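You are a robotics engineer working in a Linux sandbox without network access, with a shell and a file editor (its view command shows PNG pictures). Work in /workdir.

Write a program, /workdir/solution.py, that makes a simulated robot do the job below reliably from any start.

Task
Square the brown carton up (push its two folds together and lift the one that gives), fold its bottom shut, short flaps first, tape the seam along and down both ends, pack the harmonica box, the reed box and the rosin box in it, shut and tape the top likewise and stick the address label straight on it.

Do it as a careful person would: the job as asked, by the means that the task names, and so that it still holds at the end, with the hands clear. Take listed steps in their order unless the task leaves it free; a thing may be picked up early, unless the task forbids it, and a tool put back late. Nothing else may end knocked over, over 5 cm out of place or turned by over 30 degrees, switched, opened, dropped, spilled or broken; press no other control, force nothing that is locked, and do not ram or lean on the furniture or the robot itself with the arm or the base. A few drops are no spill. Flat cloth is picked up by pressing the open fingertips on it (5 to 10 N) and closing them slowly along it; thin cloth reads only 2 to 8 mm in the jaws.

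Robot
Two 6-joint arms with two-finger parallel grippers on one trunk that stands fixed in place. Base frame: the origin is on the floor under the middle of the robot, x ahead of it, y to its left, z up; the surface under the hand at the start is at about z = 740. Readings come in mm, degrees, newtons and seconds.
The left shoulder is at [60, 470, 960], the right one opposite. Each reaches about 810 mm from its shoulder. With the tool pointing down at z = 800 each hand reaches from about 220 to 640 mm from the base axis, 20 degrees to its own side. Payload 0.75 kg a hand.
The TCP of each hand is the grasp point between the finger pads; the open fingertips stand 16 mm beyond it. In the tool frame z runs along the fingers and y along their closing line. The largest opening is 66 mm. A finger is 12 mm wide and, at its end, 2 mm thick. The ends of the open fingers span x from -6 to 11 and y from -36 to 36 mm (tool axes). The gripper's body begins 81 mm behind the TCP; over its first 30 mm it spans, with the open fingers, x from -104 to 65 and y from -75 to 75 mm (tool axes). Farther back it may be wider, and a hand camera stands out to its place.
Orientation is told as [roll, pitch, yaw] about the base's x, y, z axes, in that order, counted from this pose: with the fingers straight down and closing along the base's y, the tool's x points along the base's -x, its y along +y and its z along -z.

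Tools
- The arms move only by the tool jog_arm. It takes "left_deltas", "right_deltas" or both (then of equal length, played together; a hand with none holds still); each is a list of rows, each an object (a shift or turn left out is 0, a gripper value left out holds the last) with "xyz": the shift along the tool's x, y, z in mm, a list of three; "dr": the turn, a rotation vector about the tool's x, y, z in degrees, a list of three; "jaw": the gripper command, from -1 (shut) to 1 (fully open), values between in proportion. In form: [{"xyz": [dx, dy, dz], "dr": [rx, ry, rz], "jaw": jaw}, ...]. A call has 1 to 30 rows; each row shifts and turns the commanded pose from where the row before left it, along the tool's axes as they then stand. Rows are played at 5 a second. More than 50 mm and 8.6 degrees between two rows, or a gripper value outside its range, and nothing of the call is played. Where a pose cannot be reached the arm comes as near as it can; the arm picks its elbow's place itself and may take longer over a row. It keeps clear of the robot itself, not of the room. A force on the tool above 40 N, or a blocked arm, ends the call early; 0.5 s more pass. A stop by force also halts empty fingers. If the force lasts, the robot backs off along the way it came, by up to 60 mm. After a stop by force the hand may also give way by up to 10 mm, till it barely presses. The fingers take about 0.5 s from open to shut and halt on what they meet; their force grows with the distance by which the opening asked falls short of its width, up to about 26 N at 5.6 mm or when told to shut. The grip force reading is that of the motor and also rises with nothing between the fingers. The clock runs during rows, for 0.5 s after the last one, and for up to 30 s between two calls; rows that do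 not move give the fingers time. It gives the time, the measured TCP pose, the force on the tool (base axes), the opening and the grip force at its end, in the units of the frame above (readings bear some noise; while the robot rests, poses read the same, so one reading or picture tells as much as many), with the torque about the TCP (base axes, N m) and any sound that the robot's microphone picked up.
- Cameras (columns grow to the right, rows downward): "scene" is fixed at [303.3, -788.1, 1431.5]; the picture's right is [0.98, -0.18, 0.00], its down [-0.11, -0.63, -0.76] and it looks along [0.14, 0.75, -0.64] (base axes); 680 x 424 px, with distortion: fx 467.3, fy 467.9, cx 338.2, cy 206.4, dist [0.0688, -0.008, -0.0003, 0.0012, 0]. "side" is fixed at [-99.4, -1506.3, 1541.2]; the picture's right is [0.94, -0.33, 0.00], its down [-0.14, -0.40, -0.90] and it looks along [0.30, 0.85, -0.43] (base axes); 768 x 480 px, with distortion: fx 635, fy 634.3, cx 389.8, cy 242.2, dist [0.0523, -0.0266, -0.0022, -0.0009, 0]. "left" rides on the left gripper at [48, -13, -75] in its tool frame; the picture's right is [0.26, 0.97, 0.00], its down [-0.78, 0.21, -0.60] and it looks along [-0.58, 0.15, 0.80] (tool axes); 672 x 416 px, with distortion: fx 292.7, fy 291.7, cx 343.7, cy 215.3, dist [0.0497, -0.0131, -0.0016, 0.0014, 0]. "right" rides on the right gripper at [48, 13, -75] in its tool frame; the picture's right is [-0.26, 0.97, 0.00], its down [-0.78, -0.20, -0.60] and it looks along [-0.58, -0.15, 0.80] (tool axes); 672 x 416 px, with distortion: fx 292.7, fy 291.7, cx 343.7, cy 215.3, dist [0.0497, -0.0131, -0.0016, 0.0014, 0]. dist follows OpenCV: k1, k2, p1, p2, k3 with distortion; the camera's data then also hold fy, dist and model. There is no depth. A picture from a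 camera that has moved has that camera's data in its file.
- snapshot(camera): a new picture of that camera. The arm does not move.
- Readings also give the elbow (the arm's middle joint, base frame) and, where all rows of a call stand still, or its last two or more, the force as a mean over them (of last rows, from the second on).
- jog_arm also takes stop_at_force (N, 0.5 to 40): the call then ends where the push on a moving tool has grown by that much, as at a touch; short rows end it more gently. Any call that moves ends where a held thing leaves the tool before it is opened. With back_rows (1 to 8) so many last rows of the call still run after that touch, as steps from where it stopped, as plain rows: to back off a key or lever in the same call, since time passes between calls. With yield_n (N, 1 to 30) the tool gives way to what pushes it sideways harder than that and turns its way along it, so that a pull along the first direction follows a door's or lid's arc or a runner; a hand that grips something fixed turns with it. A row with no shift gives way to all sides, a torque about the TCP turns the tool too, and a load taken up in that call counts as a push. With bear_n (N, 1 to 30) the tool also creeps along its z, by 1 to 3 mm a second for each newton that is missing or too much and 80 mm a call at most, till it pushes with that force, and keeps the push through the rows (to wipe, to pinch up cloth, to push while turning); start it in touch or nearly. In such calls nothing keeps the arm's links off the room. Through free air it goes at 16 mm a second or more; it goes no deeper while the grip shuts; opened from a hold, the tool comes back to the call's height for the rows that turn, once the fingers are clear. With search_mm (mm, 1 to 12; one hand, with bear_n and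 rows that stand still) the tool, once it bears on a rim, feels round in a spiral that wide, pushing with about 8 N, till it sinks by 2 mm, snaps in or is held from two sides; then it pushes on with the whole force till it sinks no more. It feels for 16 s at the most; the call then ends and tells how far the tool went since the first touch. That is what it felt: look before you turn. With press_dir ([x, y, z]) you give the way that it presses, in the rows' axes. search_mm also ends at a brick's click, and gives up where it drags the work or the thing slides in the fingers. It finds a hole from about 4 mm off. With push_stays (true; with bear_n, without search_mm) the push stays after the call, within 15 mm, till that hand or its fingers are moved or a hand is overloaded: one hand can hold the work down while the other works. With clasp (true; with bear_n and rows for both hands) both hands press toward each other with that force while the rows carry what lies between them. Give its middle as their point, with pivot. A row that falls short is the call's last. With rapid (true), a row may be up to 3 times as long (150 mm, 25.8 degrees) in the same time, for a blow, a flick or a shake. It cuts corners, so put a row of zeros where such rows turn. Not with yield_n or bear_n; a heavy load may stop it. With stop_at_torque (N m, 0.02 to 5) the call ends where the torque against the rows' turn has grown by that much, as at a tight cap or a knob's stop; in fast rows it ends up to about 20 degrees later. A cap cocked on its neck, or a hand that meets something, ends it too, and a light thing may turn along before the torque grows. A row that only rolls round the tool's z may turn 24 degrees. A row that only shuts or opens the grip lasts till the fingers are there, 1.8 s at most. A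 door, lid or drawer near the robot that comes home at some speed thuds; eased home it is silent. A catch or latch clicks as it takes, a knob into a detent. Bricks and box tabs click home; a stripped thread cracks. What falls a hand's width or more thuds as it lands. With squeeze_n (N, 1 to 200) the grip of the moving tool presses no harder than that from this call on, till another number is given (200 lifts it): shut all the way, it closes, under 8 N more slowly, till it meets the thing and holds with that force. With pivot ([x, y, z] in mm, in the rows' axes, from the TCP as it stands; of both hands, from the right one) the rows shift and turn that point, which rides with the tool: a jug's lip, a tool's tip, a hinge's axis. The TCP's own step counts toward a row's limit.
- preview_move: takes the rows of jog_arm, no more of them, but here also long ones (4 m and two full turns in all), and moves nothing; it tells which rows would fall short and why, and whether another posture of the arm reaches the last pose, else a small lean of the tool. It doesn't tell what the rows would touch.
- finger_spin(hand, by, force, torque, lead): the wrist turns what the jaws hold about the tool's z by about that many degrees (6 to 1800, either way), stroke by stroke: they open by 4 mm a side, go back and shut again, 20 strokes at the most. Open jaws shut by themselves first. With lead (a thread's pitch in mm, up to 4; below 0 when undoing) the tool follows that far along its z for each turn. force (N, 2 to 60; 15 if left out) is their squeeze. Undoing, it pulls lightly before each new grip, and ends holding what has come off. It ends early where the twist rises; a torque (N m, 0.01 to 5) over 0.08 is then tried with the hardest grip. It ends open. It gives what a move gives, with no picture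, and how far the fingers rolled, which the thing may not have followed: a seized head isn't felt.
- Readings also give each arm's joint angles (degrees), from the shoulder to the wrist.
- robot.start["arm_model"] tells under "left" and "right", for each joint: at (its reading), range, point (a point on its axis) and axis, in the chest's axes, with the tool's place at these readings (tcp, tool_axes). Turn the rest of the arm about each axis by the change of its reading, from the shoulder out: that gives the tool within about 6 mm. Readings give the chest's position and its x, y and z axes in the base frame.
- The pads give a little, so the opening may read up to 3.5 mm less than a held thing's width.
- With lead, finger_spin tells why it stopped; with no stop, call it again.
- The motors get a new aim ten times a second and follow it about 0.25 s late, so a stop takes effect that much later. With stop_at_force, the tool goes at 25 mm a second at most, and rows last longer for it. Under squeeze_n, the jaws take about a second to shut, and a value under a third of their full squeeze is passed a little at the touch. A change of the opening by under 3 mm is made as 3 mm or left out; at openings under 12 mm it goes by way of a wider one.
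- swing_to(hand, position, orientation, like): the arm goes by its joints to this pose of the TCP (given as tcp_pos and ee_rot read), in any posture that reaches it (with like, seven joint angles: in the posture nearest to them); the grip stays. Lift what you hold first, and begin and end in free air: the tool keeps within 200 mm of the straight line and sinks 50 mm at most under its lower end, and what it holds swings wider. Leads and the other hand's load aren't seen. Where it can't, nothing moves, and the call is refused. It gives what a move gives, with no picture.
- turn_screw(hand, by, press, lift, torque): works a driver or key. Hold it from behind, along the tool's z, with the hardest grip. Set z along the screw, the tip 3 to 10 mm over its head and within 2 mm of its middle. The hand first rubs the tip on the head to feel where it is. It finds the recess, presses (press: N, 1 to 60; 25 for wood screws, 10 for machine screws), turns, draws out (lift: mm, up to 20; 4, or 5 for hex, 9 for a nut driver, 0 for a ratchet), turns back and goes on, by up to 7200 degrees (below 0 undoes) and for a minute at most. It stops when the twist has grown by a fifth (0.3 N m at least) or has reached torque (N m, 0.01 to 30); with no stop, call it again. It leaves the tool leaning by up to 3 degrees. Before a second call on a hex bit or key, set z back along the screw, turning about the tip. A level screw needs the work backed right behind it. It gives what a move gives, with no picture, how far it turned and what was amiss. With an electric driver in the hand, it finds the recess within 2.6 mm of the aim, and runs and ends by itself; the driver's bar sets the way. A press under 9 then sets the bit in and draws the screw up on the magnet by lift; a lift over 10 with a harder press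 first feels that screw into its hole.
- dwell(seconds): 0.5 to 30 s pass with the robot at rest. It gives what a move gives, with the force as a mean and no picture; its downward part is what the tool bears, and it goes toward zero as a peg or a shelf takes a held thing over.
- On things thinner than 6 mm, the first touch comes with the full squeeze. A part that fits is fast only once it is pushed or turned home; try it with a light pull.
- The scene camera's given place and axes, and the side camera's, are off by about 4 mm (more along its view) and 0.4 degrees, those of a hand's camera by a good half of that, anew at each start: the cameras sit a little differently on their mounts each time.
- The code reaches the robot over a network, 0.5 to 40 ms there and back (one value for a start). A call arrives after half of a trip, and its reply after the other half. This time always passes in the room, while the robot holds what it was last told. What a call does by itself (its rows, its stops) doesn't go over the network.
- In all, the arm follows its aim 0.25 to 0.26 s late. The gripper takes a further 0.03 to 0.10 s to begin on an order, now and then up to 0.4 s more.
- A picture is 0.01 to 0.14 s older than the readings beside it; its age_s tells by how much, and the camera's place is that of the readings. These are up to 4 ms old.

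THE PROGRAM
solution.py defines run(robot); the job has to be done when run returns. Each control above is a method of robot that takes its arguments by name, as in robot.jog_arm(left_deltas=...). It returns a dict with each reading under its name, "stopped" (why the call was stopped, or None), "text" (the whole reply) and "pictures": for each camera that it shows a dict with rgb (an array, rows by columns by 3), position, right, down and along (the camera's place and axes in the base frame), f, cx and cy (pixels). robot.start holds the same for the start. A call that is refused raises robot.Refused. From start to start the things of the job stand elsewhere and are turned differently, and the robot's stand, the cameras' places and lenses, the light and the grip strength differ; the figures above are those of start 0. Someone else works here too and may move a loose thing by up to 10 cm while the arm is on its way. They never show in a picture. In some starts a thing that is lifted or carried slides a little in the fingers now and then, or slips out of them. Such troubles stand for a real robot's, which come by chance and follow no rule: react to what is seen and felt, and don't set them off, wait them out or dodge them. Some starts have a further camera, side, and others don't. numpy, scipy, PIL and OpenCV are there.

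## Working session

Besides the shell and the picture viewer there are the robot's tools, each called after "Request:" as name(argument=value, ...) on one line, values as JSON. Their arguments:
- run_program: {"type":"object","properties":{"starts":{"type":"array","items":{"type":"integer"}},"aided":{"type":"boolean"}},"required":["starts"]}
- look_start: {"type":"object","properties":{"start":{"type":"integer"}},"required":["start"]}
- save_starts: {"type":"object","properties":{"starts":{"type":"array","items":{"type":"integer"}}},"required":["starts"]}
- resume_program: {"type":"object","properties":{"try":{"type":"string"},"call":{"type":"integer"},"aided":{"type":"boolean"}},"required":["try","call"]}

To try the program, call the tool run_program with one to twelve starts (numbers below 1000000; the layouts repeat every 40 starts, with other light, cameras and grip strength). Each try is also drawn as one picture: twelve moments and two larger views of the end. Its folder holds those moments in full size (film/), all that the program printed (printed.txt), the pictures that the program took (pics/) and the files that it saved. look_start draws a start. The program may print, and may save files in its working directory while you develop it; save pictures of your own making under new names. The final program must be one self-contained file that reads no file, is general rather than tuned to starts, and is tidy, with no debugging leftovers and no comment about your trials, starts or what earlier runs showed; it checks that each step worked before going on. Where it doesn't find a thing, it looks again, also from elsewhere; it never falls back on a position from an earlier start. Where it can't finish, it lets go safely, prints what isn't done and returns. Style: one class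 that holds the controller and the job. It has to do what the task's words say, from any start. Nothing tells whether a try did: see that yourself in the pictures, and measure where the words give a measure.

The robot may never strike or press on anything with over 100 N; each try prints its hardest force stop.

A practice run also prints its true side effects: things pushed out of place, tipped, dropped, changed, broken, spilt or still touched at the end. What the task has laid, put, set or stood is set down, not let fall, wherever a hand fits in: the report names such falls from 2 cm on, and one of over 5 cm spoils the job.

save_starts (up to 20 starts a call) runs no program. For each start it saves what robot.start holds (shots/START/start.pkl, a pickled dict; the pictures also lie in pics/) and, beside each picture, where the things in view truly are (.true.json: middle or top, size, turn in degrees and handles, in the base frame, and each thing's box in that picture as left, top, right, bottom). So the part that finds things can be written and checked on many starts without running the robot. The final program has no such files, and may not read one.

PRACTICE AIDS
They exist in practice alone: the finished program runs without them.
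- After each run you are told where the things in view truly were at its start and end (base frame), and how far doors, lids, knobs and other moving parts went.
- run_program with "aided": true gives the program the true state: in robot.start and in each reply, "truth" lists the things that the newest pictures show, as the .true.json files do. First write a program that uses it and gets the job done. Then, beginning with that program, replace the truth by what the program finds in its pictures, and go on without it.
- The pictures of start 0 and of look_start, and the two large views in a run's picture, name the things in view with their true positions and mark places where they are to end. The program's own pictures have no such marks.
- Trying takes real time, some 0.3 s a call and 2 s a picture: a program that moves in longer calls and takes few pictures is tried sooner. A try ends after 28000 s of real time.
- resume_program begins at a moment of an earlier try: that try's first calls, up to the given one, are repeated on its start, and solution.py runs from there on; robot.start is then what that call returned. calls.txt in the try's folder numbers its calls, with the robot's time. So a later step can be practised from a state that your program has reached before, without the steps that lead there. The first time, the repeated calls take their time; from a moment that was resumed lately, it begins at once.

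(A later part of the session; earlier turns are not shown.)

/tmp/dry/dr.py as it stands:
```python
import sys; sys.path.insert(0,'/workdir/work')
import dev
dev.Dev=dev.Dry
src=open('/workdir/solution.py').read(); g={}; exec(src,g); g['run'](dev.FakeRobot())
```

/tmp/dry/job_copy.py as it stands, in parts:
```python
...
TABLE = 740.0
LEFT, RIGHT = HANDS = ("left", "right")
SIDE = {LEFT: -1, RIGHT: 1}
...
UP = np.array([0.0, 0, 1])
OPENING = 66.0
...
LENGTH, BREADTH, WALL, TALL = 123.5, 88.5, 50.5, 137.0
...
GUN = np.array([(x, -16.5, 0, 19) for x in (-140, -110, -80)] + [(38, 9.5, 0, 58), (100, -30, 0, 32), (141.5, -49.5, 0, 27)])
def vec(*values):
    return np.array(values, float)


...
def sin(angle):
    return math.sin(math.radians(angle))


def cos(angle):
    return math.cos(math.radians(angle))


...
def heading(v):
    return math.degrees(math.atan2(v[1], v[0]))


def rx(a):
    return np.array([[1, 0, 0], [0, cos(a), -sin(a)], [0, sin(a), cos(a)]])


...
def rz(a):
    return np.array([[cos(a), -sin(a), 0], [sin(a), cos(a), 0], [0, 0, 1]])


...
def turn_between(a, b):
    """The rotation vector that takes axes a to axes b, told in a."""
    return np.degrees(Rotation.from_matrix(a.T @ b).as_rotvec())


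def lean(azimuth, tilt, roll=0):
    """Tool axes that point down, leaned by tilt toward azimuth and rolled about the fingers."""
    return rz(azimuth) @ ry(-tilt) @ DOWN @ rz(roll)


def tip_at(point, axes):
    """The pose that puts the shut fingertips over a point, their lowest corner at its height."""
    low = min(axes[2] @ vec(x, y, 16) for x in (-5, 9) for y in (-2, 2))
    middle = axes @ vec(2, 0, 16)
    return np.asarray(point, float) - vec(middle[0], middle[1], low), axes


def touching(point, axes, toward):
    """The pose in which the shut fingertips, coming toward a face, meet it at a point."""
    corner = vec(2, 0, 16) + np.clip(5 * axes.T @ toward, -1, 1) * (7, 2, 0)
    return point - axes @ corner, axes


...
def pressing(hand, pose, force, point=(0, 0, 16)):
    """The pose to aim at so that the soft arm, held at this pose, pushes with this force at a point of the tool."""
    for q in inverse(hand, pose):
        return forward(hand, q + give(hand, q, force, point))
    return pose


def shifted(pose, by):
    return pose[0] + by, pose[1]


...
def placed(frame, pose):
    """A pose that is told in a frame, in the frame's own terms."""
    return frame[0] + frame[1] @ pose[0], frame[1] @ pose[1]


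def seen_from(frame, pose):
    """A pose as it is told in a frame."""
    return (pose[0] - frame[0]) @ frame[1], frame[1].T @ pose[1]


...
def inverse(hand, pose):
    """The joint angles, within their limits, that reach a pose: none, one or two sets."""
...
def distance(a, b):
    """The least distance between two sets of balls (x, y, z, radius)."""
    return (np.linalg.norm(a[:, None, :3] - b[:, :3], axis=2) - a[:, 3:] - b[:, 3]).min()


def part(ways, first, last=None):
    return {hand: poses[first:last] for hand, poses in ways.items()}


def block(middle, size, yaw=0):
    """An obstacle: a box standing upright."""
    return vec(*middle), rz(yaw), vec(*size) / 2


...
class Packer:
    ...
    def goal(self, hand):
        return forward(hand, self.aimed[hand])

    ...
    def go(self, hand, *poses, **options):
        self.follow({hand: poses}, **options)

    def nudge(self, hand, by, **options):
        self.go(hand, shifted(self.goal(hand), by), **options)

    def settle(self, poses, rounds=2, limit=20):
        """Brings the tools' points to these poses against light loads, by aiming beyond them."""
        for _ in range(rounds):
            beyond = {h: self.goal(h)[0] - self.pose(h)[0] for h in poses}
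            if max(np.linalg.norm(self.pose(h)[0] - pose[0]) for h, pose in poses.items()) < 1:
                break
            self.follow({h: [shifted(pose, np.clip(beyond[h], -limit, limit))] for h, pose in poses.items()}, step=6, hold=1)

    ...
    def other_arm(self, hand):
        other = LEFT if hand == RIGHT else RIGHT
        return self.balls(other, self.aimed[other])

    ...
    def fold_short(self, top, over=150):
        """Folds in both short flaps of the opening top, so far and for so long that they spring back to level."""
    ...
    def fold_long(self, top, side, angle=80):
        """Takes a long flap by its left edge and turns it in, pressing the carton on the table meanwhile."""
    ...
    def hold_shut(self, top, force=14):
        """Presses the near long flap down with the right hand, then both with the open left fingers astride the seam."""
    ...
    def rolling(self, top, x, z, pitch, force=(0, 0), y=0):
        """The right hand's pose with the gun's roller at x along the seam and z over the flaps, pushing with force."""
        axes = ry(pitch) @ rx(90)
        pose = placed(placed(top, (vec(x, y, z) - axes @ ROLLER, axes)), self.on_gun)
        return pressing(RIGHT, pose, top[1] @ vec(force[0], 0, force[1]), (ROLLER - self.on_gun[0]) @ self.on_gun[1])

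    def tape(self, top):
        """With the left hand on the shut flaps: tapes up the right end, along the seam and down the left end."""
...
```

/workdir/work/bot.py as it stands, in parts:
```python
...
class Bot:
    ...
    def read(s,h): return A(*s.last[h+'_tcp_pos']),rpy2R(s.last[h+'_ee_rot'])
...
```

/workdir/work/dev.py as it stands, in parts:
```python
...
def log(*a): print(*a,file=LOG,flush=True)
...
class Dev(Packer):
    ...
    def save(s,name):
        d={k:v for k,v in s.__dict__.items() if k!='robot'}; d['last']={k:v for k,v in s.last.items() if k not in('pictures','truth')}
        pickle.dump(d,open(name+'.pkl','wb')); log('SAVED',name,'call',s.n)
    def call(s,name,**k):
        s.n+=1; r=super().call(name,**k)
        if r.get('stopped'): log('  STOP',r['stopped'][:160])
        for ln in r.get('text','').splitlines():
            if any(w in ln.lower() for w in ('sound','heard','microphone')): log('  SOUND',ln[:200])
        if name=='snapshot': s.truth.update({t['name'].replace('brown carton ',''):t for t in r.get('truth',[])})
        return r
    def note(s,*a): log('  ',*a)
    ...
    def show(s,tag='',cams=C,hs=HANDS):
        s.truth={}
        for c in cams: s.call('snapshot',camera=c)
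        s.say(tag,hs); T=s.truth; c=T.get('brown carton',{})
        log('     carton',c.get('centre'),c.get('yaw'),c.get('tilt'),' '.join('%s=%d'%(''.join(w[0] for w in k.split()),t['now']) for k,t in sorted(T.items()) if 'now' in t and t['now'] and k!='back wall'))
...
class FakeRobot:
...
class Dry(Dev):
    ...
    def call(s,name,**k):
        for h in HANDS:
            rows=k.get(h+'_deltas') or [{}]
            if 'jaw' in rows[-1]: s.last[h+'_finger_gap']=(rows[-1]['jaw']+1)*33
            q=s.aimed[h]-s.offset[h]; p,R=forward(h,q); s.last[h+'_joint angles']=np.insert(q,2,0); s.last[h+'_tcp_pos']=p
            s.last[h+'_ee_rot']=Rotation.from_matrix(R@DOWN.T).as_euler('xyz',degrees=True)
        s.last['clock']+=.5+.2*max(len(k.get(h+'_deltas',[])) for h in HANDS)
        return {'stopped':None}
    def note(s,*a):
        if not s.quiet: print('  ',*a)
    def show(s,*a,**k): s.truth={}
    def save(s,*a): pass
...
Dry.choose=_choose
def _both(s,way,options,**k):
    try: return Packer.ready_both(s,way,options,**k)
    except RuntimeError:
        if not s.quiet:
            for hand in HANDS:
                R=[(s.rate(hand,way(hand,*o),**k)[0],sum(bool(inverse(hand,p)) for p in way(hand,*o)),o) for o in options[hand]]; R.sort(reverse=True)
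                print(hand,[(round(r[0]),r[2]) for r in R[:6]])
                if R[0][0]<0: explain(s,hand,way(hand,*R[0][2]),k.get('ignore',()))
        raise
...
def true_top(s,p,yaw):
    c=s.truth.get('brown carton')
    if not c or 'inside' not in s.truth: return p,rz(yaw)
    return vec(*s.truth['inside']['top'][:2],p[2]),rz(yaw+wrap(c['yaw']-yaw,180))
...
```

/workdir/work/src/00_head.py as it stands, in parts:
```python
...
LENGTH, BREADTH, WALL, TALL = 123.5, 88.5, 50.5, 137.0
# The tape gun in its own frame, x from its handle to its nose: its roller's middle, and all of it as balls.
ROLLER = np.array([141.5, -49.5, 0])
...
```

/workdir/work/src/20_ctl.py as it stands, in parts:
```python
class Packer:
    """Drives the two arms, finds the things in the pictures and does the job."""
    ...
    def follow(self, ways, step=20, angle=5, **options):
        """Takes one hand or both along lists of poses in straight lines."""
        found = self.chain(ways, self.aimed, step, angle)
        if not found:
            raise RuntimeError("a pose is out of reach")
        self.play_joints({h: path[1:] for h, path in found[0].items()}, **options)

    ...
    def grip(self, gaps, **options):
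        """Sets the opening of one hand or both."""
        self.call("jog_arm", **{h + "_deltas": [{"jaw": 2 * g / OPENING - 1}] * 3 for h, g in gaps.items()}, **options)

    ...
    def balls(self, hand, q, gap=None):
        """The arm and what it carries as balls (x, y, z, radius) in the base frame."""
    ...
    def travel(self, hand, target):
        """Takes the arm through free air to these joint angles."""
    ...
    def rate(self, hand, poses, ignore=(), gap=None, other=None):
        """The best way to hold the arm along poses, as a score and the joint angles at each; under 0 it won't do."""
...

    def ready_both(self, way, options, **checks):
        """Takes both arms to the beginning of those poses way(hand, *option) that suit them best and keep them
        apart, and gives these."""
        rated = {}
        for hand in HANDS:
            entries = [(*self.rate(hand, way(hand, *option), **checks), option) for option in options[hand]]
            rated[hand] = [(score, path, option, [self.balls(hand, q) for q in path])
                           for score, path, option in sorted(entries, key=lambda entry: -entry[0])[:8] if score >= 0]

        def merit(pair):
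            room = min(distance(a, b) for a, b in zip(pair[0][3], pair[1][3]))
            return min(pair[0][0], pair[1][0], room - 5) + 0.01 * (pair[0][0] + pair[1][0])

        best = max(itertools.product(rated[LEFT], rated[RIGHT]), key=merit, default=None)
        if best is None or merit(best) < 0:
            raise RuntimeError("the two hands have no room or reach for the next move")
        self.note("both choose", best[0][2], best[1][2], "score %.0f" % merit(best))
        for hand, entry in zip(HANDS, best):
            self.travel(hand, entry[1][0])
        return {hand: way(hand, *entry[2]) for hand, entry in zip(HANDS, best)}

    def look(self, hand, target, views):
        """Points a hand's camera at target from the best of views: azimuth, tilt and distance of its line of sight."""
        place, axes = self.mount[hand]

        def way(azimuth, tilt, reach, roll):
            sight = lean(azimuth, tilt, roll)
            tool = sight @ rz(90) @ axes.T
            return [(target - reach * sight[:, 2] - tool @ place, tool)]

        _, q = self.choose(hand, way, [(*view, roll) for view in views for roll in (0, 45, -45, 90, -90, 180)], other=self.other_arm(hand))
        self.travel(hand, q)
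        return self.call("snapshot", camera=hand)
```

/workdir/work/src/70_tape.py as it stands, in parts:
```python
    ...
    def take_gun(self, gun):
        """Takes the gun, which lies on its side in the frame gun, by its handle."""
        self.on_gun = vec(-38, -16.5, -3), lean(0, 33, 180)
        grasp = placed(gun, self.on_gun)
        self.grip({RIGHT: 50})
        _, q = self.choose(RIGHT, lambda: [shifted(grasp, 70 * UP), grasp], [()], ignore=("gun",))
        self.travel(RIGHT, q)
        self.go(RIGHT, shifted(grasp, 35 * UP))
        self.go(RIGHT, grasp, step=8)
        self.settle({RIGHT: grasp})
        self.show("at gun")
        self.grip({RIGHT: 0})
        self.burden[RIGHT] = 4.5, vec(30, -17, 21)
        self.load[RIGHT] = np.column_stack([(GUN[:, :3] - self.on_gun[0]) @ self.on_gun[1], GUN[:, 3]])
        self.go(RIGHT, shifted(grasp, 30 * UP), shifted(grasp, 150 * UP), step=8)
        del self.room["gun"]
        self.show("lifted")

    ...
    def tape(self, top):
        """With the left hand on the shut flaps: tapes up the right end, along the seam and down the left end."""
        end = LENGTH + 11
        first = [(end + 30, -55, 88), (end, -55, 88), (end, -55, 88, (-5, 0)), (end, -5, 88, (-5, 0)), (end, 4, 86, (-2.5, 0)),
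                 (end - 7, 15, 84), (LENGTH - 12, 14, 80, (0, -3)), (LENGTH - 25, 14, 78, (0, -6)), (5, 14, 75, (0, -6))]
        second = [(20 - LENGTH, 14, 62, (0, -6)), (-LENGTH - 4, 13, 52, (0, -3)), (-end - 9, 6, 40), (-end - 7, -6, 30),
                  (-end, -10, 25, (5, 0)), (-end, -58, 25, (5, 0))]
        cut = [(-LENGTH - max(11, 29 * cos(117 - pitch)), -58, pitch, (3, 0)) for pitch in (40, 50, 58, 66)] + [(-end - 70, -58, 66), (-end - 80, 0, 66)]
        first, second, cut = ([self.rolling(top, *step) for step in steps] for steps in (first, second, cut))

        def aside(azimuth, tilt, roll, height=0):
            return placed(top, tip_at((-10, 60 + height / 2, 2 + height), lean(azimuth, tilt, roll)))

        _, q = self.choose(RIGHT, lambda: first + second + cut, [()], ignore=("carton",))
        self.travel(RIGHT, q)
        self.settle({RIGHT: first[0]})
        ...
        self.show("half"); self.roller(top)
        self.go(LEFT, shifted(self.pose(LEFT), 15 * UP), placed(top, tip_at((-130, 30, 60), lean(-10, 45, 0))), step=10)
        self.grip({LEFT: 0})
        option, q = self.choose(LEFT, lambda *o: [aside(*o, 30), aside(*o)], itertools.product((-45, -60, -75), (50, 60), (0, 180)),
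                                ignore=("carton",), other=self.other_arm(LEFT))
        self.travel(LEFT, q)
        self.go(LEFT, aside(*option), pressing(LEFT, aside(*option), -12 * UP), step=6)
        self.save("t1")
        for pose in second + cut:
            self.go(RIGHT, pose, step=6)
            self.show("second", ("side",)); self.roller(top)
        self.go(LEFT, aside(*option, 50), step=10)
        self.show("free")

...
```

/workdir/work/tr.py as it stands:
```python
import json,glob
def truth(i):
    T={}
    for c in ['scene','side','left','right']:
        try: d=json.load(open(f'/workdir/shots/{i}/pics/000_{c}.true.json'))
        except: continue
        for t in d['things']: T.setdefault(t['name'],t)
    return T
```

View /workdir/work/c1.png

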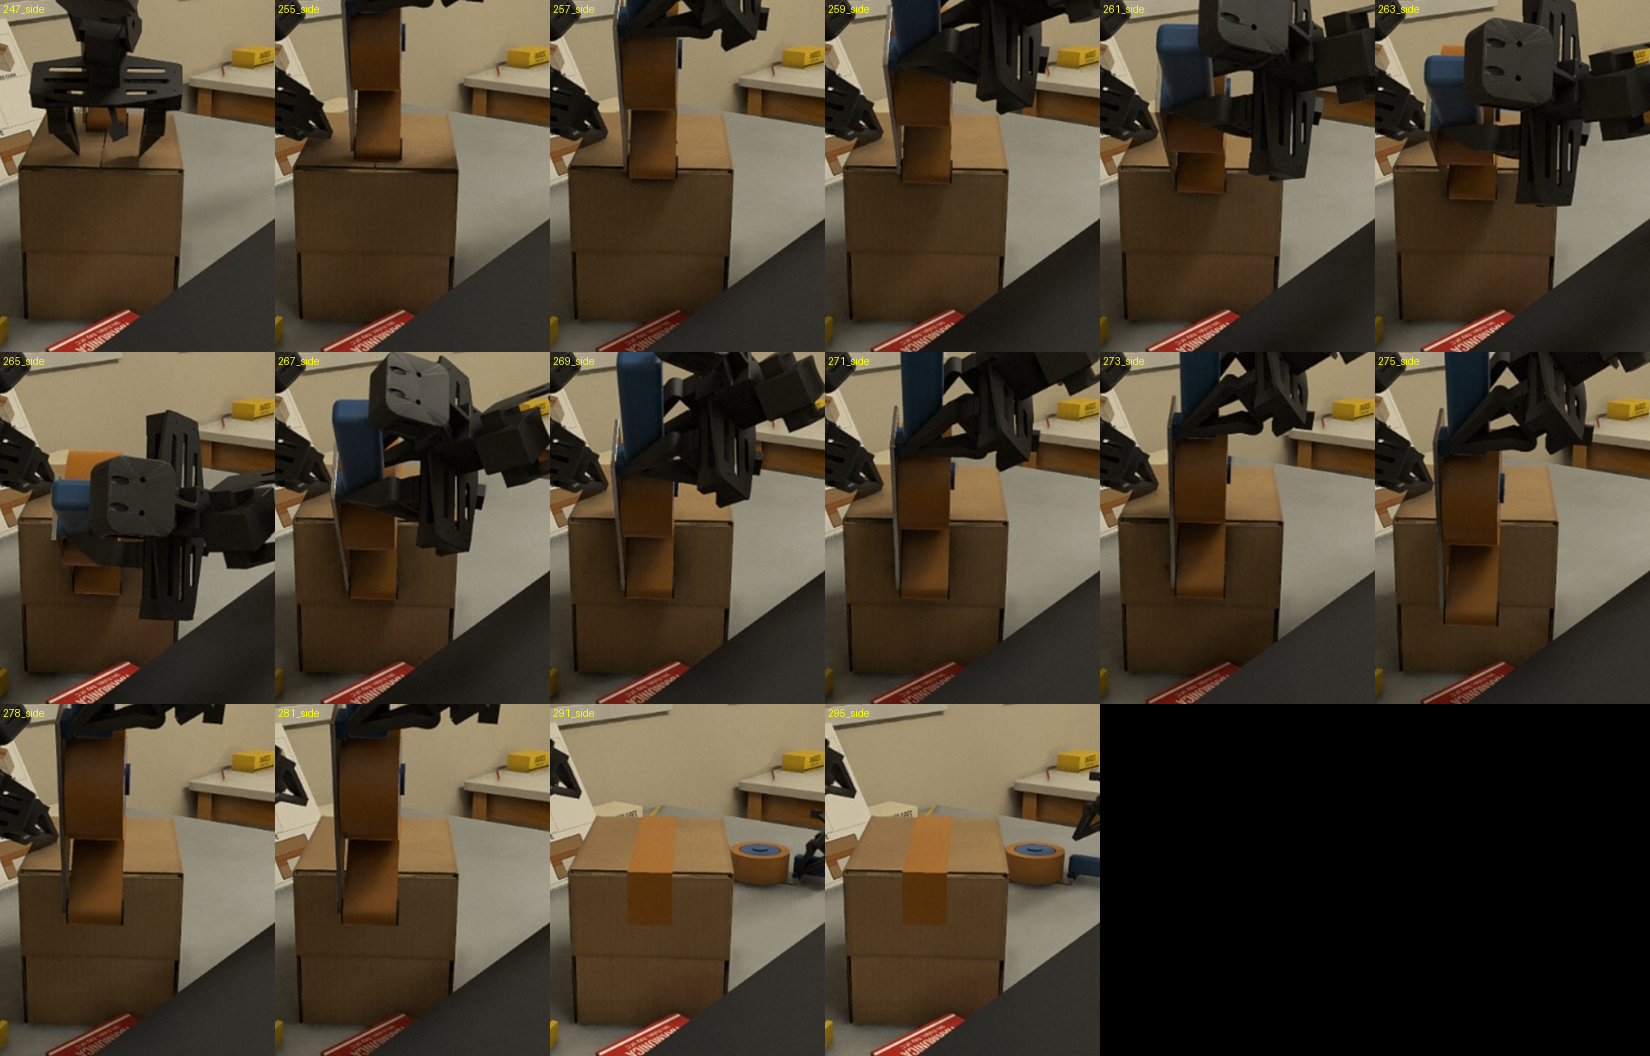

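View /workdir/work/c2.png

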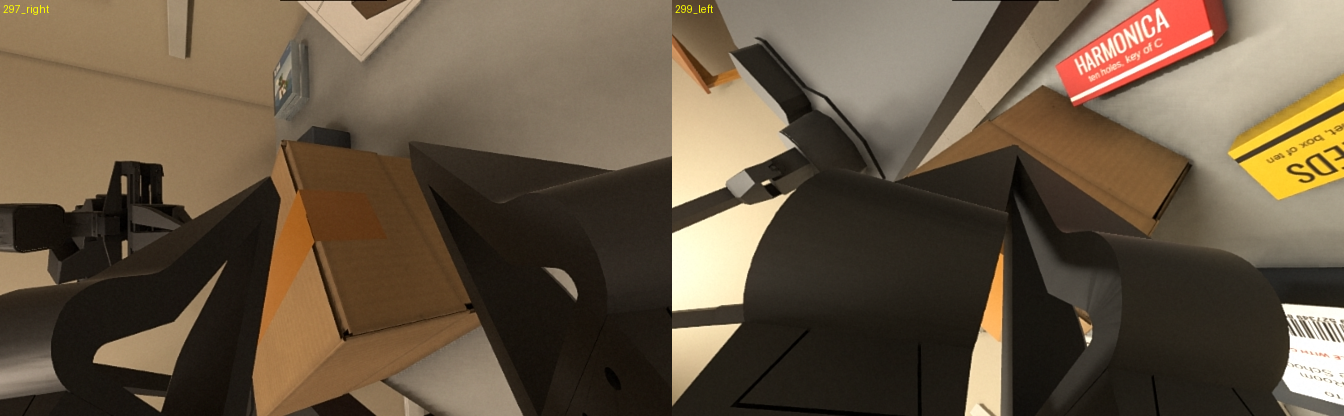

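```bash
cd /workdir
python3 - <<'E'
p='work/src/20_ctl.py'; s=open(p).read()
a=s.index('    def ready_both'); b=s.index('    def look')
s=s[:a]+'''    def ready_both(self, way, options, common=((),), **checks):
        """Takes both arms to the beginning of those poses way(hand, *common option, *own option) that suit them best
        and keep them apart, and gives these."""
        def rated(hand, shared):
            entries = [(*self.rate(hand, way(hand, *shared, *own), **checks), (*shared, *own)) for own in options[hand]]
            return [(score, path, option, [self.balls(hand, q) for q in path])
                    for score, path, option in sorted(entries, key=lambda entry: -entry[0])[:8] if score >= 0]

        def merit(pair):
            room = min(distance(a, b) for a, b in zip(pair[0][3], pair[1][3]))
            return min(pair[0][0], pair[1][0], room - 5) + 0.01 * (pair[0][0] + pair[1][0])

        pairs = [pair for shared in common for pair in itertools.product(rated(LEFT, shared), rated(RIGHT, shared))]
        best = max(pairs, key=merit, default=None)
        if best is None or merit(best) < 0:
            raise RuntimeError("the two hands have no room or reach for the next move")
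        self.note("both choose", best[0][2], best[1][2], "score %.0f" % merit(best))
        for hand, entry in zip(HANDS, best):
            self.travel(hand, entry[1][0])
        return {hand: way(hand, *entry[2]) for hand, entry in zip(HANDS, best)}

'''+s[b:]
open(p,'w').write(s)
open('work/src/55_clasp.py','w').write('''
    # ---- Turning the carton over

    def turn_over(self, top, new_top, squeeze=10):
        """Clasps the short walls between the open fingertips and rolls the taped carton over on the way to new_top."""
        first, last = vec(*top[0][:2], top[0][2] - 64), vec(*new_top[0][:2], TABLE + 64)
        yaw, swing = heading(top[1][:, 0]), turn_between(top[1], new_top[1])[2]

        def clasp(hand, sense, roll, share, height, force=squeeze, off=0):
            middle = first + share * (last - first) + height * UP
            box = middle, rz(yaw + share * swing) @ rx(sense * 180 * share)
            inward = vec(-SIDE[hand], 0, 0)
            pose = touching(-(LENGTH + off) * inward, lean(90 + 90 * SIDE[hand], 90 - 30 * cos(180 * share), roll), inward)
            return pressing(hand, placed(box, pose), force * box[1] @ inward)

        def way(*option):
            return [clasp(*option, 0, 30, 0, 30), clasp(*option, 0, 0, 0, 4), clasp(*option, 0, 0), clasp(*option, 0, 50),
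                    *[clasp(*option, share, 50 + 50 * min(2 * share, 1)) for share in np.linspace(0, 1, 9)[1:]],
                    clasp(*option, 1, 15), clasp(*option, 1, -2), clasp(*option, 1, 0, 0, 6), clasp(*option, 1, 40, 0, 30)]

        self.grip({h: OPENING for h in HANDS})
        ways = self.ready_both(way, {h: [(0,), (180,)] for h in HANDS}, [(1,), (-1,)], ignore=("carton",))
        self.follow(part(ways, 1, 3), step=6)
        self.show("clasp")
        for k in range(3, 13, 2):
            self.follow(part(ways, k, k + 2), step=10, angle=4)
            self.show("over")
        self.follow(part(ways, -3), step=5)
        self.show("free")
''')
p='work/dev.py'; s=open(p).read()
s=s.replace("""def _both(s,way,options,**k):
    try: return Packer.ready_both(s,way,options,**k)""","""def _both(s,way,options,common=((),),**k):
    try: return Packer.ready_both(s,way,options,common,**k)""").replace("""                R=[(s.rate(hand,way(hand,*o),**k)[0],sum(bool(inverse(hand,p)) for p in way(hand,*o)),o) for o in options[hand]]""","""                R=[(s.rate(hand,way(hand,*o),**k)[0],sum(bool(inverse(hand,p)) for p in way(hand,*o)),o) for o in [(*c,*o) for c in common for o in options[hand]]]""")
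open(p,'w').write(s)
E
cat work/lay.py | head -50; python3 - <<'E'
import sys; sys.path.insert(0,'/workdir/work')
from tr import *
for i in range(40):
    T=truth(i); T=T if isinstance(T,dict) else {t['name']:t for t in T}
    f=lambda n:('%4d %4d %4d'%(*T[n]['centre'][:2],T[n]['yaw']) if n in T else '      -       ')
    print('%2d'%i,'|'.join(f(n) for n in ('brown carton','label feeder','harmonica box','reed box','rosin box','blue tape gun')))
E
```

```text
import sys; sys.path.insert(0,'/workdir/work')
from tr import *
import numpy as np, cv2
def rect(c,s,yaw):
    a=np.radians(yaw); R=np.array([[np.cos(a),-np.sin(a)],[np.sin(a),np.cos(a)]])
    return np.array(c[:2])+np.array([(-1,-1),(1,-1),(1,1),(-1,1)])*np.array(s[:2])/2@R.T
ims=[]
for i in range(40):
    T=truth(i); im=np.full((190,330,3),255,np.uint8)
    px=lambda P:np.round(np.column_stack([(500-P[:,1])/4,(860-P[:,0])/4])).astype(np.int32)
    for v in range(-800,600,100): cv2.line(im,*[tuple(p) for p in px(np.array([[100,v],[860,v]]))],(180,180,180) if v==0 else (235,235,235))
    for v in range(200,900,100): cv2.line(im,*[tuple(p) for p in px(np.array([[v,500],[v,-820]]))],(180,180,180) if v==400 else (235,235,235))
    c=T['brown carton']; a=np.radians(c['yaw'])
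    cv2.fillPoly(im,[px(rect(np.array(c['centre'][:2])+85*np.array([np.cos(a),np.sin(a)]),(410,274),c['yaw']))],(110,160,200))
    for k,t in T.items():
        if 'size' in t and 'centre' in t and 'carton' not in k:
            col={'har':(0,0,220),'ree':(0,200,220),'ros':(0,160,0),'lab':(60,60,60),'add':(255,0,255),'blu':(220,100,0)}.get(k[:3],(150,150,150))
            cv2.polylines(im,[px(rect(t['centre'],t['size'],t['yaw']))],True,col,1)
    cv2.putText(im,str(i),(3,14),0,.5,(0,0,0)); cv2.rectangle(im,(0,0),(329,189),(0,0,0)); ims.append(im)
cv2.imwrite('/workdir/work/c1.png',np.vstack([np.hstack(ims[r*5:r*5+5]) for r in range(8)]))
 0  359 -225   -4| 575   37  -92| 417  184  -66| 359    9  139| 317  203  127|      -       
 1  390 -165  -90| 546   70  -90| 274   33  102| 369  109  -75| 513  178  156| 414 -586   10
 2  329 -125  -63|      -       | 266  123  100| 372   89 -172| 415  247   38|      -       
 3  394 -198  -75| 547   46  -89| 283   15  -73| 389   30    4| 261  135  133|      -       
 4  465 -217  -82|      -       | 288   -7 -101| 459   28   49| 348  186   13|      -       
 5  420 -201 -107| 526   21  -90| 273   60 -112| 393   18  -51| 438  209 -176|      -       
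 6  393 -133  -95| 496  120  -90| 253   93  -53| 359  289   78| 255  250  -50|      -       
 7  390 -241  -96|      -       | 378  -39  162| 315  169  151| 450   76 -164|      -       
 8  529 -181 -104|      -       | 382   89  -93| 339 -137   75| 575  171  115|      -       
 9  343 -143  -84|      -       | 342  228  113| 429   55   45| 440  257  -95|      -       
10  428 -179  -91| 487   35  -90| 245  -42   81| 528  204  -65| 372   95  122|      -       
11  352 -204  -68|      -       | 310  237  143| 352   98 -104| 500  210  110|      -       
12  490 -165  -90| 646   70  -90| 390  198   37| 483   76    9| 496  236   71|      -       
13  449 -222  -77| 590   54  -75| 491  194 -170| 360    1  -39| 331  104   59|      -       
14  300 -222  -86| 605  -81  -68| 241   19 -108| 401  -13   57| 348  146   59|      -       
15  440 -215  -90| 596   20  -90| 330   67  -67| 442  -11   35| 411  188  -53|      -       
16  443 -233  -91|      -       | 403   53 -132| 507  -40  -87| 458  254  -41|      -       
17  442 -244  -92| 579   43  -84| 339  100 -163| 351  -52   53| 450  119  -91|      -       
18  390 -215  -90| 546   20  -90| 270   38  -37| 340  158    1| 435  127 -170|      -       
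19  386 -160  -60| 589  148  -83| 518  321   -6| 389  234   76| 447   55 -171|      -       
20  394 -150  -72| 483   79  -76| 299   81   -7| 608  -93  114| 458  267  168|      -       
21  336 -215  -77| 567  -40  -87| 221   56  -92| 308   21 -102| 284  197  144| 419 -596    8
22  413 -141  -85| 492   77  -89| 267   99   84| 358   50  -15| 324  234   97|      -       
23  405 -160  -97| 557   86  -87| 375  202  177| 357   57  -93| 447   56  113|      -       
24  343 -105  -89|      -       | 328   81  -24| 283  217   43| 432  255  -70|      -       
25  376 -179  -92| 479   71  -98| 299  127   42| 388  274  -95| 302   17  106|      -       
26  410 -207  -94| 503  109  -98| 298   41  -80| 372   31  -87| 323  176  -80|      -       
27  390 -165  -90| 546   70  -90| 265  127 -162| 372  116  -93| 395  225  -97|      -       
28  340 -165  -90| 496   70  -90| 230  163  -92| 284   16  131| 346  199   74|      -       
29  331 -181  -85|      -       | 288  169  128| 343   44  155| 386  225   83|      -       
30  439 -229  -89|      -       | 275  165   72| 409  -23 -126| 236   23 -133|      -       
31  346 -191  -95|      -       | 250   79   13| 331  168 -177| 364   44  -78|      -       
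32  477 -244 -108| 625   51  -86| 325   91   95| 462   22 -113| 428  129 -124|      -       
33  440 -115  -90|      -       | 312  242  -15| 456   59  158| 463  234    4|      -       
34  348 -150  -63| 480  130  -91| 330  299   49| 341  135 -123| 443  284   51|      -       
35  390 -215  -90| 546   20  -90| 269   -7 -111| 368  -44    9| 311  176  -73|      -       
36  462 -110 -108|      -       | 302  166   29| 261    1   15| 426  201    4|      -       
37  411 -188  -92| 594   50 -111| 280  102   69| 389   73   25| 496  231   64|      -       
38  440 -215  -90|      -       | 336  -18   33| 495  130  170| 347  147   25|      -       
39  455 -216 -172| 496   20  -90| 336  187 -108| 233    4   94| 426  149  -77|      -       
```

```bash
cd /workdir; cat > /tmp/dry/top.py <<'E'
import sys; sys.path.insert(0,'/workdir/work')
from dev import *
import re
class T(Dry):
    quiet=True
    def note(s,*a): s.scores.append(float(a[-1].split()[-1]))
    def travel(s,h,q): s.aimed[h]=q; s.call('x')
    def play_joints(s,paths,**k):
        for h,p in paths.items(): s.aimed[h]=p[-1]
        s.call('x')
    def roller(s,*a): pass
def fresh():
    b=T(FakeRobot()); b.scores=[]; b.on_gun=vec(-38,-16.5,-3),lean(0,33,180)
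    b.aimed[RIGHT]=inverse(RIGHT,(vec(380,-600,1000),lean(0,20,0)))[0]; b.call('x'); return b
def score(f):
    b=fresh()
    try: f(b)
    except RuntimeError as e: return min(b.scores+[-1])
    return min(b.scores)
def gun(b):
    b.burden[RIGHT] = 4.5, vec(30, -17, 21)
    b.load[RIGHT] = np.column_stack([(GUN[:, :3] - b.on_gun[0]) @ b.on_gun[1], GUN[:, 3]])
if __name__=='__main__':
  z=float(sys.argv[1])
  for yaw in eval(sys.argv[2]):
    print('yaw',yaw)
    for x in (420,380,340):
        row=[]
        for y in (60,0,-60,-120):
            top=(vec(x,y,z),rz(yaw))
            S=[score(lambda b:b.fold_short(top)),score(lambda b:(b.fold_long(top,1),b.fold_long(top,-1))),score(lambda b:b.hold_shut(top)),score(lambda b:(gun(b),b.tape(top)))]
            row.append(' '.join('%3d'%max(v,-99) for v in S))
        print(x,' | '.join(row),flush=True)
E
cd /tmp/dry; (python3 top.py 842.5 "(-90,-75,-60)" > a.txt &  python3 top.py 842.5 "(-45,-30,-15)" > b.txt; wait); cat a.txt b.txt
```

```text
yaw -90
420  20  30  31 -99 |  29  28  31 -99 |  22  25  31 -99 |  -1  21  31 -99
380  25  30  31 -99 |  30  30  31 -99 |  28  28  31 -99 |  15  24  31 -99
340  25  29  31 -99 |  26  30  31 -99 |  27  29  30 -99 |  21  26  31 -99
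yaw -75
420  14  30  26 -99 |  22  29  24 -99 |  21  28  25 -99 |  11  25  27 -99
380  20  19  23 -99 |  17  26  20 -99 |  16  28  21 -99 |  14  27  25 -99
340  16  -2  21 -99 |  13  21  15 -99 |  12  18  17 -99 |  10  17  21 -99
yaw -60
420  -1  19  12 -99 |   6  26  13 -99 |   8  28  18 -99 |   9  25  24 -99
380  -1  -1   8 -99 |  -1  -1  10 -99 |  -1  -1  15 -99 |   9  -1  22 -99
340  -1  -1  -1 -99 |  -1 -20   8 -99 |  -1 -20  13 -99 |   9 -20  20 -99
yaw -45
420  -1 -20   8 -99 |  -1 -20  14 -99 |  -1  -1  21  -9 |   7  -3  26  -1
380  -1 -20   8 -99 |  -1  -4  14 -99 |  12  -2  21  -9 |  16  -1  23  -1
340   5 -22  10 -99 |   9 -22  15 -99 |  14 -22  22  -1 |  14 -22  20  -1
yaw -30
420  -1  -1  19  -8 |  -1  -1  26  -8 |  -1 -20  32  -8 |  -1 -20  32  -3
380  -1 -20  22  -1 |  -1  -1  27 -21 |  -1 -20  31 -21 |  -1 -20  29  -2
340  -1 -40  27  -4 |  -1  -1  30 -57 |  -1 -40  27  -1 |  13 -40  25  -2
yaw -15
420  -1 -20  29 -99 |  -1 -20  32  -1 |  -1 -20  32  -5 |  -1 -20  24 -99
380  -1 -20  28 -40 |  -1 -20  32  -1 |  -1 -20  32  -5 |  -1 -20  25  -6
340  -1 -55  31 -78 |  -1 -55  31  -1 |  -1 -55  32  -4 |  -1 -55  27  -5
```

```bash
cd /tmp/dry; cat > tp2.py <<'E'
from top import *
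def steps(fin):
    end=LENGTH+11
    return [(end + 30, -55, 88), (end, -55, 88, (-5, 0)), (end, -5, 88, (-5, 0)), (LENGTH - 25, 14, 80, (0, -6)), (5, 14, 80, (0, -6)),
       (20 - LENGTH, 14, 66, (0, -6)), (-end - 9, 6, 45), (-end, -10, fin, (5, 0)), (-end, -58, fin, (5, 0)),(-end-10,-58,66),(-end-70,-58,66),(-end-80,0,66)]
tilt=float(sys.argv[1])
b=fresh(); b.on_gun=vec(-38,-16.5,-3),lean(0,tilt,180); gun(b)
for yaw in (-65,-55,-45,-35):
    print('tilt',tilt,'yaw',yaw)
    for x in (420,380,340):
        print(x,' '.join('%4d/%-4d'%tuple(max(-99,b.rate(RIGHT,[b.rolling((vec(x,y,z),rz(yaw)),*s) for s in steps(32)])[0]) for z in (927,842.5)) for y in range(30,-220,-40)),flush=True)
E
(python3 tp2.py 45 > a.txt &  python3 tp2.py 54 > b.txt; wait); cat a.txt b.txt;  (python3 tp2.py 12 > a.txt &  python3 tp2.py 33 > b.txt; wait); cat a.txt b.txt
```

```text
tilt 45.0 yaw -65
420  -99/-99   -99/-99   -99/-99   -99/-99   -99/-99   -99/-2     21/14  
380  -99/-99   -99/-99   -99/-99   -99/-99   -99/-99   -99/0      22/13  
340  -99/-99   -99/-99   -99/-99   -99/-99   -99/-99   -99/7      22/12  
tilt 45.0 yaw -55
420  -99/-99   -99/-99   -99/-99   -99/-99     7/12     27/15     32/15  
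380  -99/-99   -99/-99   -99/-99   -99/-99     7/12     28/15     32/15  
340  -99/-99   -99/-99   -99/-99   -99/-99    -1/-2     24/-2     24/-2  
tilt 45.0 yaw -45
420  -99/-99   -99/-99   -99/-1     20/14     31/15     32/15     32/15  
380  -99/-99   -99/-99   -99/-3     19/14     31/15     32/15     32/15  
340  -99/-99   -99/-99   -99/-99    10/-28    11/-28    11/-28    11/-28 
tilt 45.0 yaw -35
420  -99/-99    11/14     27/14     31/15     32/15     32/15     32/15  
380  -99/-99    10/-13    17/-13    17/-13    17/-13    17/-13    18/-13 
340  -99/-99    -1/-47    10/-47    10/-47    10/-47    11/-47    11/-47 
tilt 54.0 yaw -65
420  -99/-99   -99/-99   -99/-99   -99/-99   -99/-99   -99/-99   -99/11  
380  -99/-99   -99/-99   -99/-99   -99/-99   -99/-99   -99/-99    -5/13  
340  -99/-99   -99/-99   -99/-99   -99/-99   -99/-99   -99/-99    -2/14  
tilt 54.0 yaw -55
420  -99/-99   -99/-99   -99/-99   -99/-99   -99/-99    14/15     30/15  
380  -99/-99   -99/-99   -99/-99   -99/-99   -99/-99    14/15     28/15  
340  -99/-99   -99/-99   -99/-99   -99/-99   -99/-99    13/-2     24/-2  
tilt 54.0 yaw -45
420  -99/-99   -99/-99   -99/-99   -99/11     24/15     32/15     32/15  
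380  -99/-99   -99/-99   -99/-99   -99/10     23/15     32/15     32/15  
340  -99/-99   -99/-99   -99/-99   -99/-28    11/-28    11/-28    11/-28 
tilt 54.0 yaw -35
420  -99/-99   -99/-99    14/14     29/15     31/15     31/15     31/15  
380  -99/-99   -99/-99    15/-13    17/-13    17/-13    17/-13    18/-13 
340  -99/-99   -99/-99    10/-47    10/-47    10/-47    11/-47    11/-47 
tilt 12.0 yaw -65
420  -99/-99   -99/-99   -99/-99     8/6       6/12      0/12     -3/12  
380  -99/-99   -99/-99   -99/-99    11/6       7/6       0/6      -3/6   
340  -99/-99   -99/-99   -99/-99    14/0       8/0      -1/0      -5/0   
tilt 12.0 yaw -55
420  -99/-99   -99/-99    -1/7      -1/7      -2/7      -2/7      -2/7   
380  -99/-99   -99/-99     6/0       0/0      -2/0      -2/0      -3/5   
340  -99/-99   -99/-99     8/-2      6/-2     -1/-2     -4/-2     -5/-2  
tilt 12.0 yaw -45
420   -6/5      -5/5      -3/5      -3/5      -2/5      -1/5      -1/5   
380   -3/5      -3/5      -3/5      -2/5      -2/5      -2/5      -3/5   
340    0/0       0/-28    -1/-28    -2/-28    -2/-28    -3/-28    -5/-28 
tilt 12.0 yaw -35
420   -8/6      -5/6      -3/6      -2/6      -1/6       0/6      -1/6   
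380   -6/-13    -4/-13    -3/-13    -2/-13    -1/-13    -1/-13    -2/-13 
340   -5/-47    -3/-47    -2/-47    -2/-47    -2/-47    -3/-47    -4/-47 
tilt 33.0 yaw -65
420  -99/-99   -99/-99   -99/-99   -99/-99   -99/-99    11/-4     15/-1  
380  -99/-99   -99/-99   -99/-99   -99/-99   -99/-6     10/-7     14/-1  
340  -99/-99   -99/-99   -99/-99   -99/-99   -99/-3     11/-4     15/-1  
tilt 33.0 yaw -55
420  -99/-99   -99/-99   -99/-99     9/-3     15/0      19/0      22/0   
380  -99/-99   -99/-99   -99/-99     9/-6     13/-2     17/-1     23/0   
340  -99/-99   -99/-99   -99/-99     6/-4     11/-3     16/-1     23/-2  
tilt 33.0 yaw -45
420  -99/-99   -99/-99    18/9      21/7      23/6      22/0      23/-1  
380  -99/-99   -99/-99    15/6      18/6      22/0      23/0      23/0   
340  -99/-99   -99/-99    10/-2     11/-1     11/0      11/0      10/-28 
tilt 33.0 yaw -35
420   13/12     27/12     25/9      23/7      22/-1     21/-2     21/-3  
380   12/-13    17/-13    17/-13    17/-13    17/0      17/-1     17/-1  
340    7/-47    10/-47    10/-47    10/0      10/0      10/0      10/0   
```

```bash
cd /workdir
python3 - <<'E'
p='work/src/00_head.py'; s=open(p).read()
s=s.replace("# The tape gun in","""ITEMS = {"reed box": (85, 52, 26), "harmonica box": (115, 40, 30), "rosin box": (55, 45, 28)}
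# The tape gun in""")
open(p,'w').write(s)
p='work/src/70_tape.py'; s=open(p).read()
s=s.replace("lean(0, 33, 180)","lean(0, 45, 180)").replace("vec(30, -17, 21)","vec(25, -17, 26)")
s=s.replace("(LENGTH - 25, 14, 78, (0, -6)), (5, 14, 75, (0, -6))]","(LENGTH - 25, 14, 80, (0, -6)), (5, 14, 80, (0, -6))]")
s=s.replace("""[(20 - LENGTH, 14, 62, (0, -6)), (-LENGTH - 4, 13, 52, (0, -3)), (-end - 9, 6, 40), (-end - 7, -6, 30),
                  (-end, -10, 25, (5, 0)), (-end, -58, 25, (5, 0))]""","""[(20 - LENGTH, 14, 66, (0, -6)), (-LENGTH - 4, 13, 56, (0, -3)), (-end - 9, 6, 45), (-end - 7, -6, 36),
                  (-end, -10, 32, (5, 0)), (-end, -56, 32, (5, 0))]""")
s=s.replace("""[(-LENGTH - max(11, 29 * cos(117 - pitch)), -58, pitch, (3, 0)) for pitch in (40, 50, 58, 66)] + [(-end - 70, -58, 66), (-end - 80, 0, 66)]""",
"""[(-end - 2, -56, 48), (-end - 10, -56, 66), (-end - 60, -40, 70), (-end - 60, 50, 70)]""")
s=s.replace("""        for pose in second + cut:
            self.go(RIGHT, pose, step=6)
            self.show("second", ("side",)); self.roller(top)
""","""        self.go(RIGHT, *second, step=6)
        self.show("second", ("side",)); self.roller(top)
        for pose in cut:
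            self.go(RIGHT, pose, step=10); self.roller(top)
""")
open(p,'w').write(s)
p='work/src/55_clasp.py'; s=open(p).read()
s+='''
    def slide(self, top, new_top, squeeze=10):
        """Clasps the upright carton and slides it to new_top."""
        yaw, swing = heading(top[1][:, 0]), turn_between(top[1], new_top[1])[2]

        def clasp(hand, roll, share, force=squeeze, off=0):
            box = top[0] + share * (new_top[0] - top[0]), rz(yaw + share * swing)
            inward = vec(-SIDE[hand], 0, 0)
            pose = touching(-(LENGTH + off) * inward + (max(off, 0) - 50) * UP, lean(90 + 90 * SIDE[hand], 55, roll), inward)
            return pressing(hand, placed(box, pose), force * box[1] @ inward)

        def way(*option):
            return [clasp(*option, 0, 0, 35), clasp(*option, 0, 0, 4), *[clasp(*option, share) for share in (0, 0.5, 1)],
                    clasp(*option, 1, 0, 4), clasp(*option, 1, 0, 35)]

        self.grip({h: OPENING for h in HANDS})
        ways = self.ready_both(way, {h: [(0,), (180,)] for h in HANDS}, ignore=("carton",))
        self.follow(part(ways, 1, -2), step=6)
        self.show("slid")
        self.follow(part(ways, -2), step=6)
        self.show("free")
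'''
open(p,'w').write(s)
open('work/src/58_pack.py','w').write('''
    # ---- Moving the small boxes

    def carry(self, hand, name, frame, routes):
        """Takes the box that lies at frame and sets it down along the best of routes: lists of its poses."""
        size = ITEMS[name]
        self.room.pop(name, None)

        def grasp(tilt, roll):
            return tip_at((0, 0, 8 - size[2] / 2), lean(0, tilt, roll))

        def score(poses, gap):
            return self.rate(hand, poses, gap=gap, other=self.other_arm(hand))

        plans = []
        for hold in itertools.starmap(grasp, itertools.product((0, 12, -12, 22, -22, 40, -40), (0, 180))):
            tool = placed(frame, hold)
            first, path = score([shifted(tool, 70 * UP), tool], OPENING)
            for route in routes if first > 0 else ():
                poses = [placed(pose, hold) for pose in route]
                second, later = score(poses, size[1] + 10)
                if second > 0:
                    plans.append((min(first, second) + 0.05 * (first + second), path[0], tool, later[0], poses, hold, route))
        if not plans:
            raise RuntimeError(f"the {hand} hand finds no way to move the {name}")
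        merit, q, tool, later, poses, hold, route = max(plans, key=lambda plan: plan[0])
        self.note(name, hold[1][:, 2], "score %.0f" % merit)
        self.grip({hand: OPENING})
        self.travel(hand, q)
        self.go(hand, shifted(tool, 30 * UP))
        self.settle({hand: shifted(tool, 30 * UP)})
        self.nudge(hand, -30 * UP, step=8)
        self.grip({hand: 0}, squeeze_n=10)
        self.show("gripped", ("scene",))
        self.load[hand] = np.array([(*seen_from(hold, (vec(x, 0, 0), np.eye(3)))[0], size[1] / 2)
                                    for x in np.linspace(size[1] - size[0], size[0] - size[1], 3) / 2])
        self.go(hand, shifted(tool, 70 * UP), step=10)
        self.travel(hand, later)
        self.settle({hand: poses[0]})
        beyond = self.goal(hand)[0] - poses[0][0]
        poses = [shifted(pose, beyond) for pose in poses]
        self.go(hand, *poses[1:-1], step=12)
        self.go(hand, poses[-1], step=5)
        self.show("down", ("scene",))
        self.grip({hand: size[1] + 8}, squeeze_n=200)
        self.load[hand] = np.zeros((0, 4))
        self.go(hand, *poses[-2::-1], step=12)
        self.show("out", ("scene",))
        return route[-1]

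    def pack(self, top, frames):
        """Sets the two long boxes side by side in the middle of the carton and the small one across them."""
        for k, (x, y) in enumerate(((1, 0), (-1, 0), (0, 1), (0, -1))):
            self.room[f"side {k}"] = block(placed(top, (vec(x * LENGTH, y * BREADTH, -8) - 2 * vec(x, y, 0), np.eye(3)))[0],
                                           (4 + 243 * abs(y), 4 + 173 * abs(x), 188), heading(top[1][:, 0]))
        del self.room["carton"]
        for name, side, level in (("reed box", 1, 0), ("harmonica box", -1, 0), ("rosin box", 0, 29)):
            _, width, height = ITEMS[name]
            rest = level - 95 + width / 2 * sin(15 * abs(side)) + height / 2 * cos(15 * side)
            steps = [(0, 135, 0), (0, 20, 0), (0, -40 + level, 0), (28, -48 + level, 15), (28, rest, 15)]
            routes = [[placed(top, (vec(0, y * side, z), rx(roll * side) @ rz(about))) for y, z, roll in steps] for about in (0, 180)]
            self.carry(LEFT, name, frames[name], routes)
        for k in range(4):
            del self.room[f"side {k}"]
''')
E
cat >> work/dev.py <<'E'
def true_item(s,name):
    t=s.truth.get(name) or s.memo[name]
    return vec(*t['centre']),rz(t['yaw'])
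Dev.true_item=true_item
E
cat > solution.py <<'E'
import sys; sys.path.insert(0,'/workdir/work')
from dev import *
def run(robot):
    b=Dev(robot,'047/s9')
    for k in ('harmonica','reed','rosin'): del b.room[k]
    F={'harmonica box':(vec(250,33,755),rz(81)),'reed box':(vec(369,109,753),rz(-75)),'rosin box':(vec(513,178,754),rz(156))}
    for k,f in F.items(): b.room[k]=block(f[0],ITEMS[k],heading(f[1][:,0]))
    b.travel(RIGHT,inverse(RIGHT,(vec(380,-560,1000),lean(0,20,180)))[0] if inverse(RIGHT,(vec(380,-560,1000),lean(0,20,180))) else inverse(RIGHT,(vec(380,-560,1000),lean(0,20,0)))[0])
    for k,y in (('harmonica box',370),('reed box',270)):
        p=vec(370,y,TABLE+ITEMS[k][2]/2)
        F[k]=b.carry(LEFT,k,F[k],[[(p+h*UP,rz(a)) for h in (70,20,0)] for a in (0,180)])
        b.room[k]=block(F[k][0],ITEMS[k],heading(F[k][1][:,0])); log(b.truth.get(k))
    b.save('s10')
    top=(vec(360,-123,927),rz(-56)); new=(vec(345,-60,842.5),rz(-80))
    b.turn_over(top,new)
    b.save('s11')
    top=b.true_top(new[0],-80); log(top[0])
    b.room['carton']=block((*top[0][:2],835),(247,177,190),-80)
    b.travel(RIGHT,inverse(RIGHT,(vec(380,-560,1000),lean(0,20,0)))[0])
    b.pack(top,F)
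    b.save('s12')
E
cd /tmp/dry; time python3 dr.py
```

```text
Traceback (most recent call last):
  File "/tmp/dry/dr.py", line 4, in <module>
    src=open('/workdir/solution.py').read(); g={}; exec(src,g); g['run'](dev.FakeRobot())
                                                                ~~~~~~~~^^^^^^^^^^^^^^^^^
  File "<string>", line 11, in run
  File "/tmp/dry/job_copy.py", line 704, in carry
    raise RuntimeError(f"the {hand} hand finds no way to move the {name}")
RuntimeError: the left hand finds no way to move the harmonica box

real	0m0.589s
user	0m0.583s
sys	0m0.097s
```

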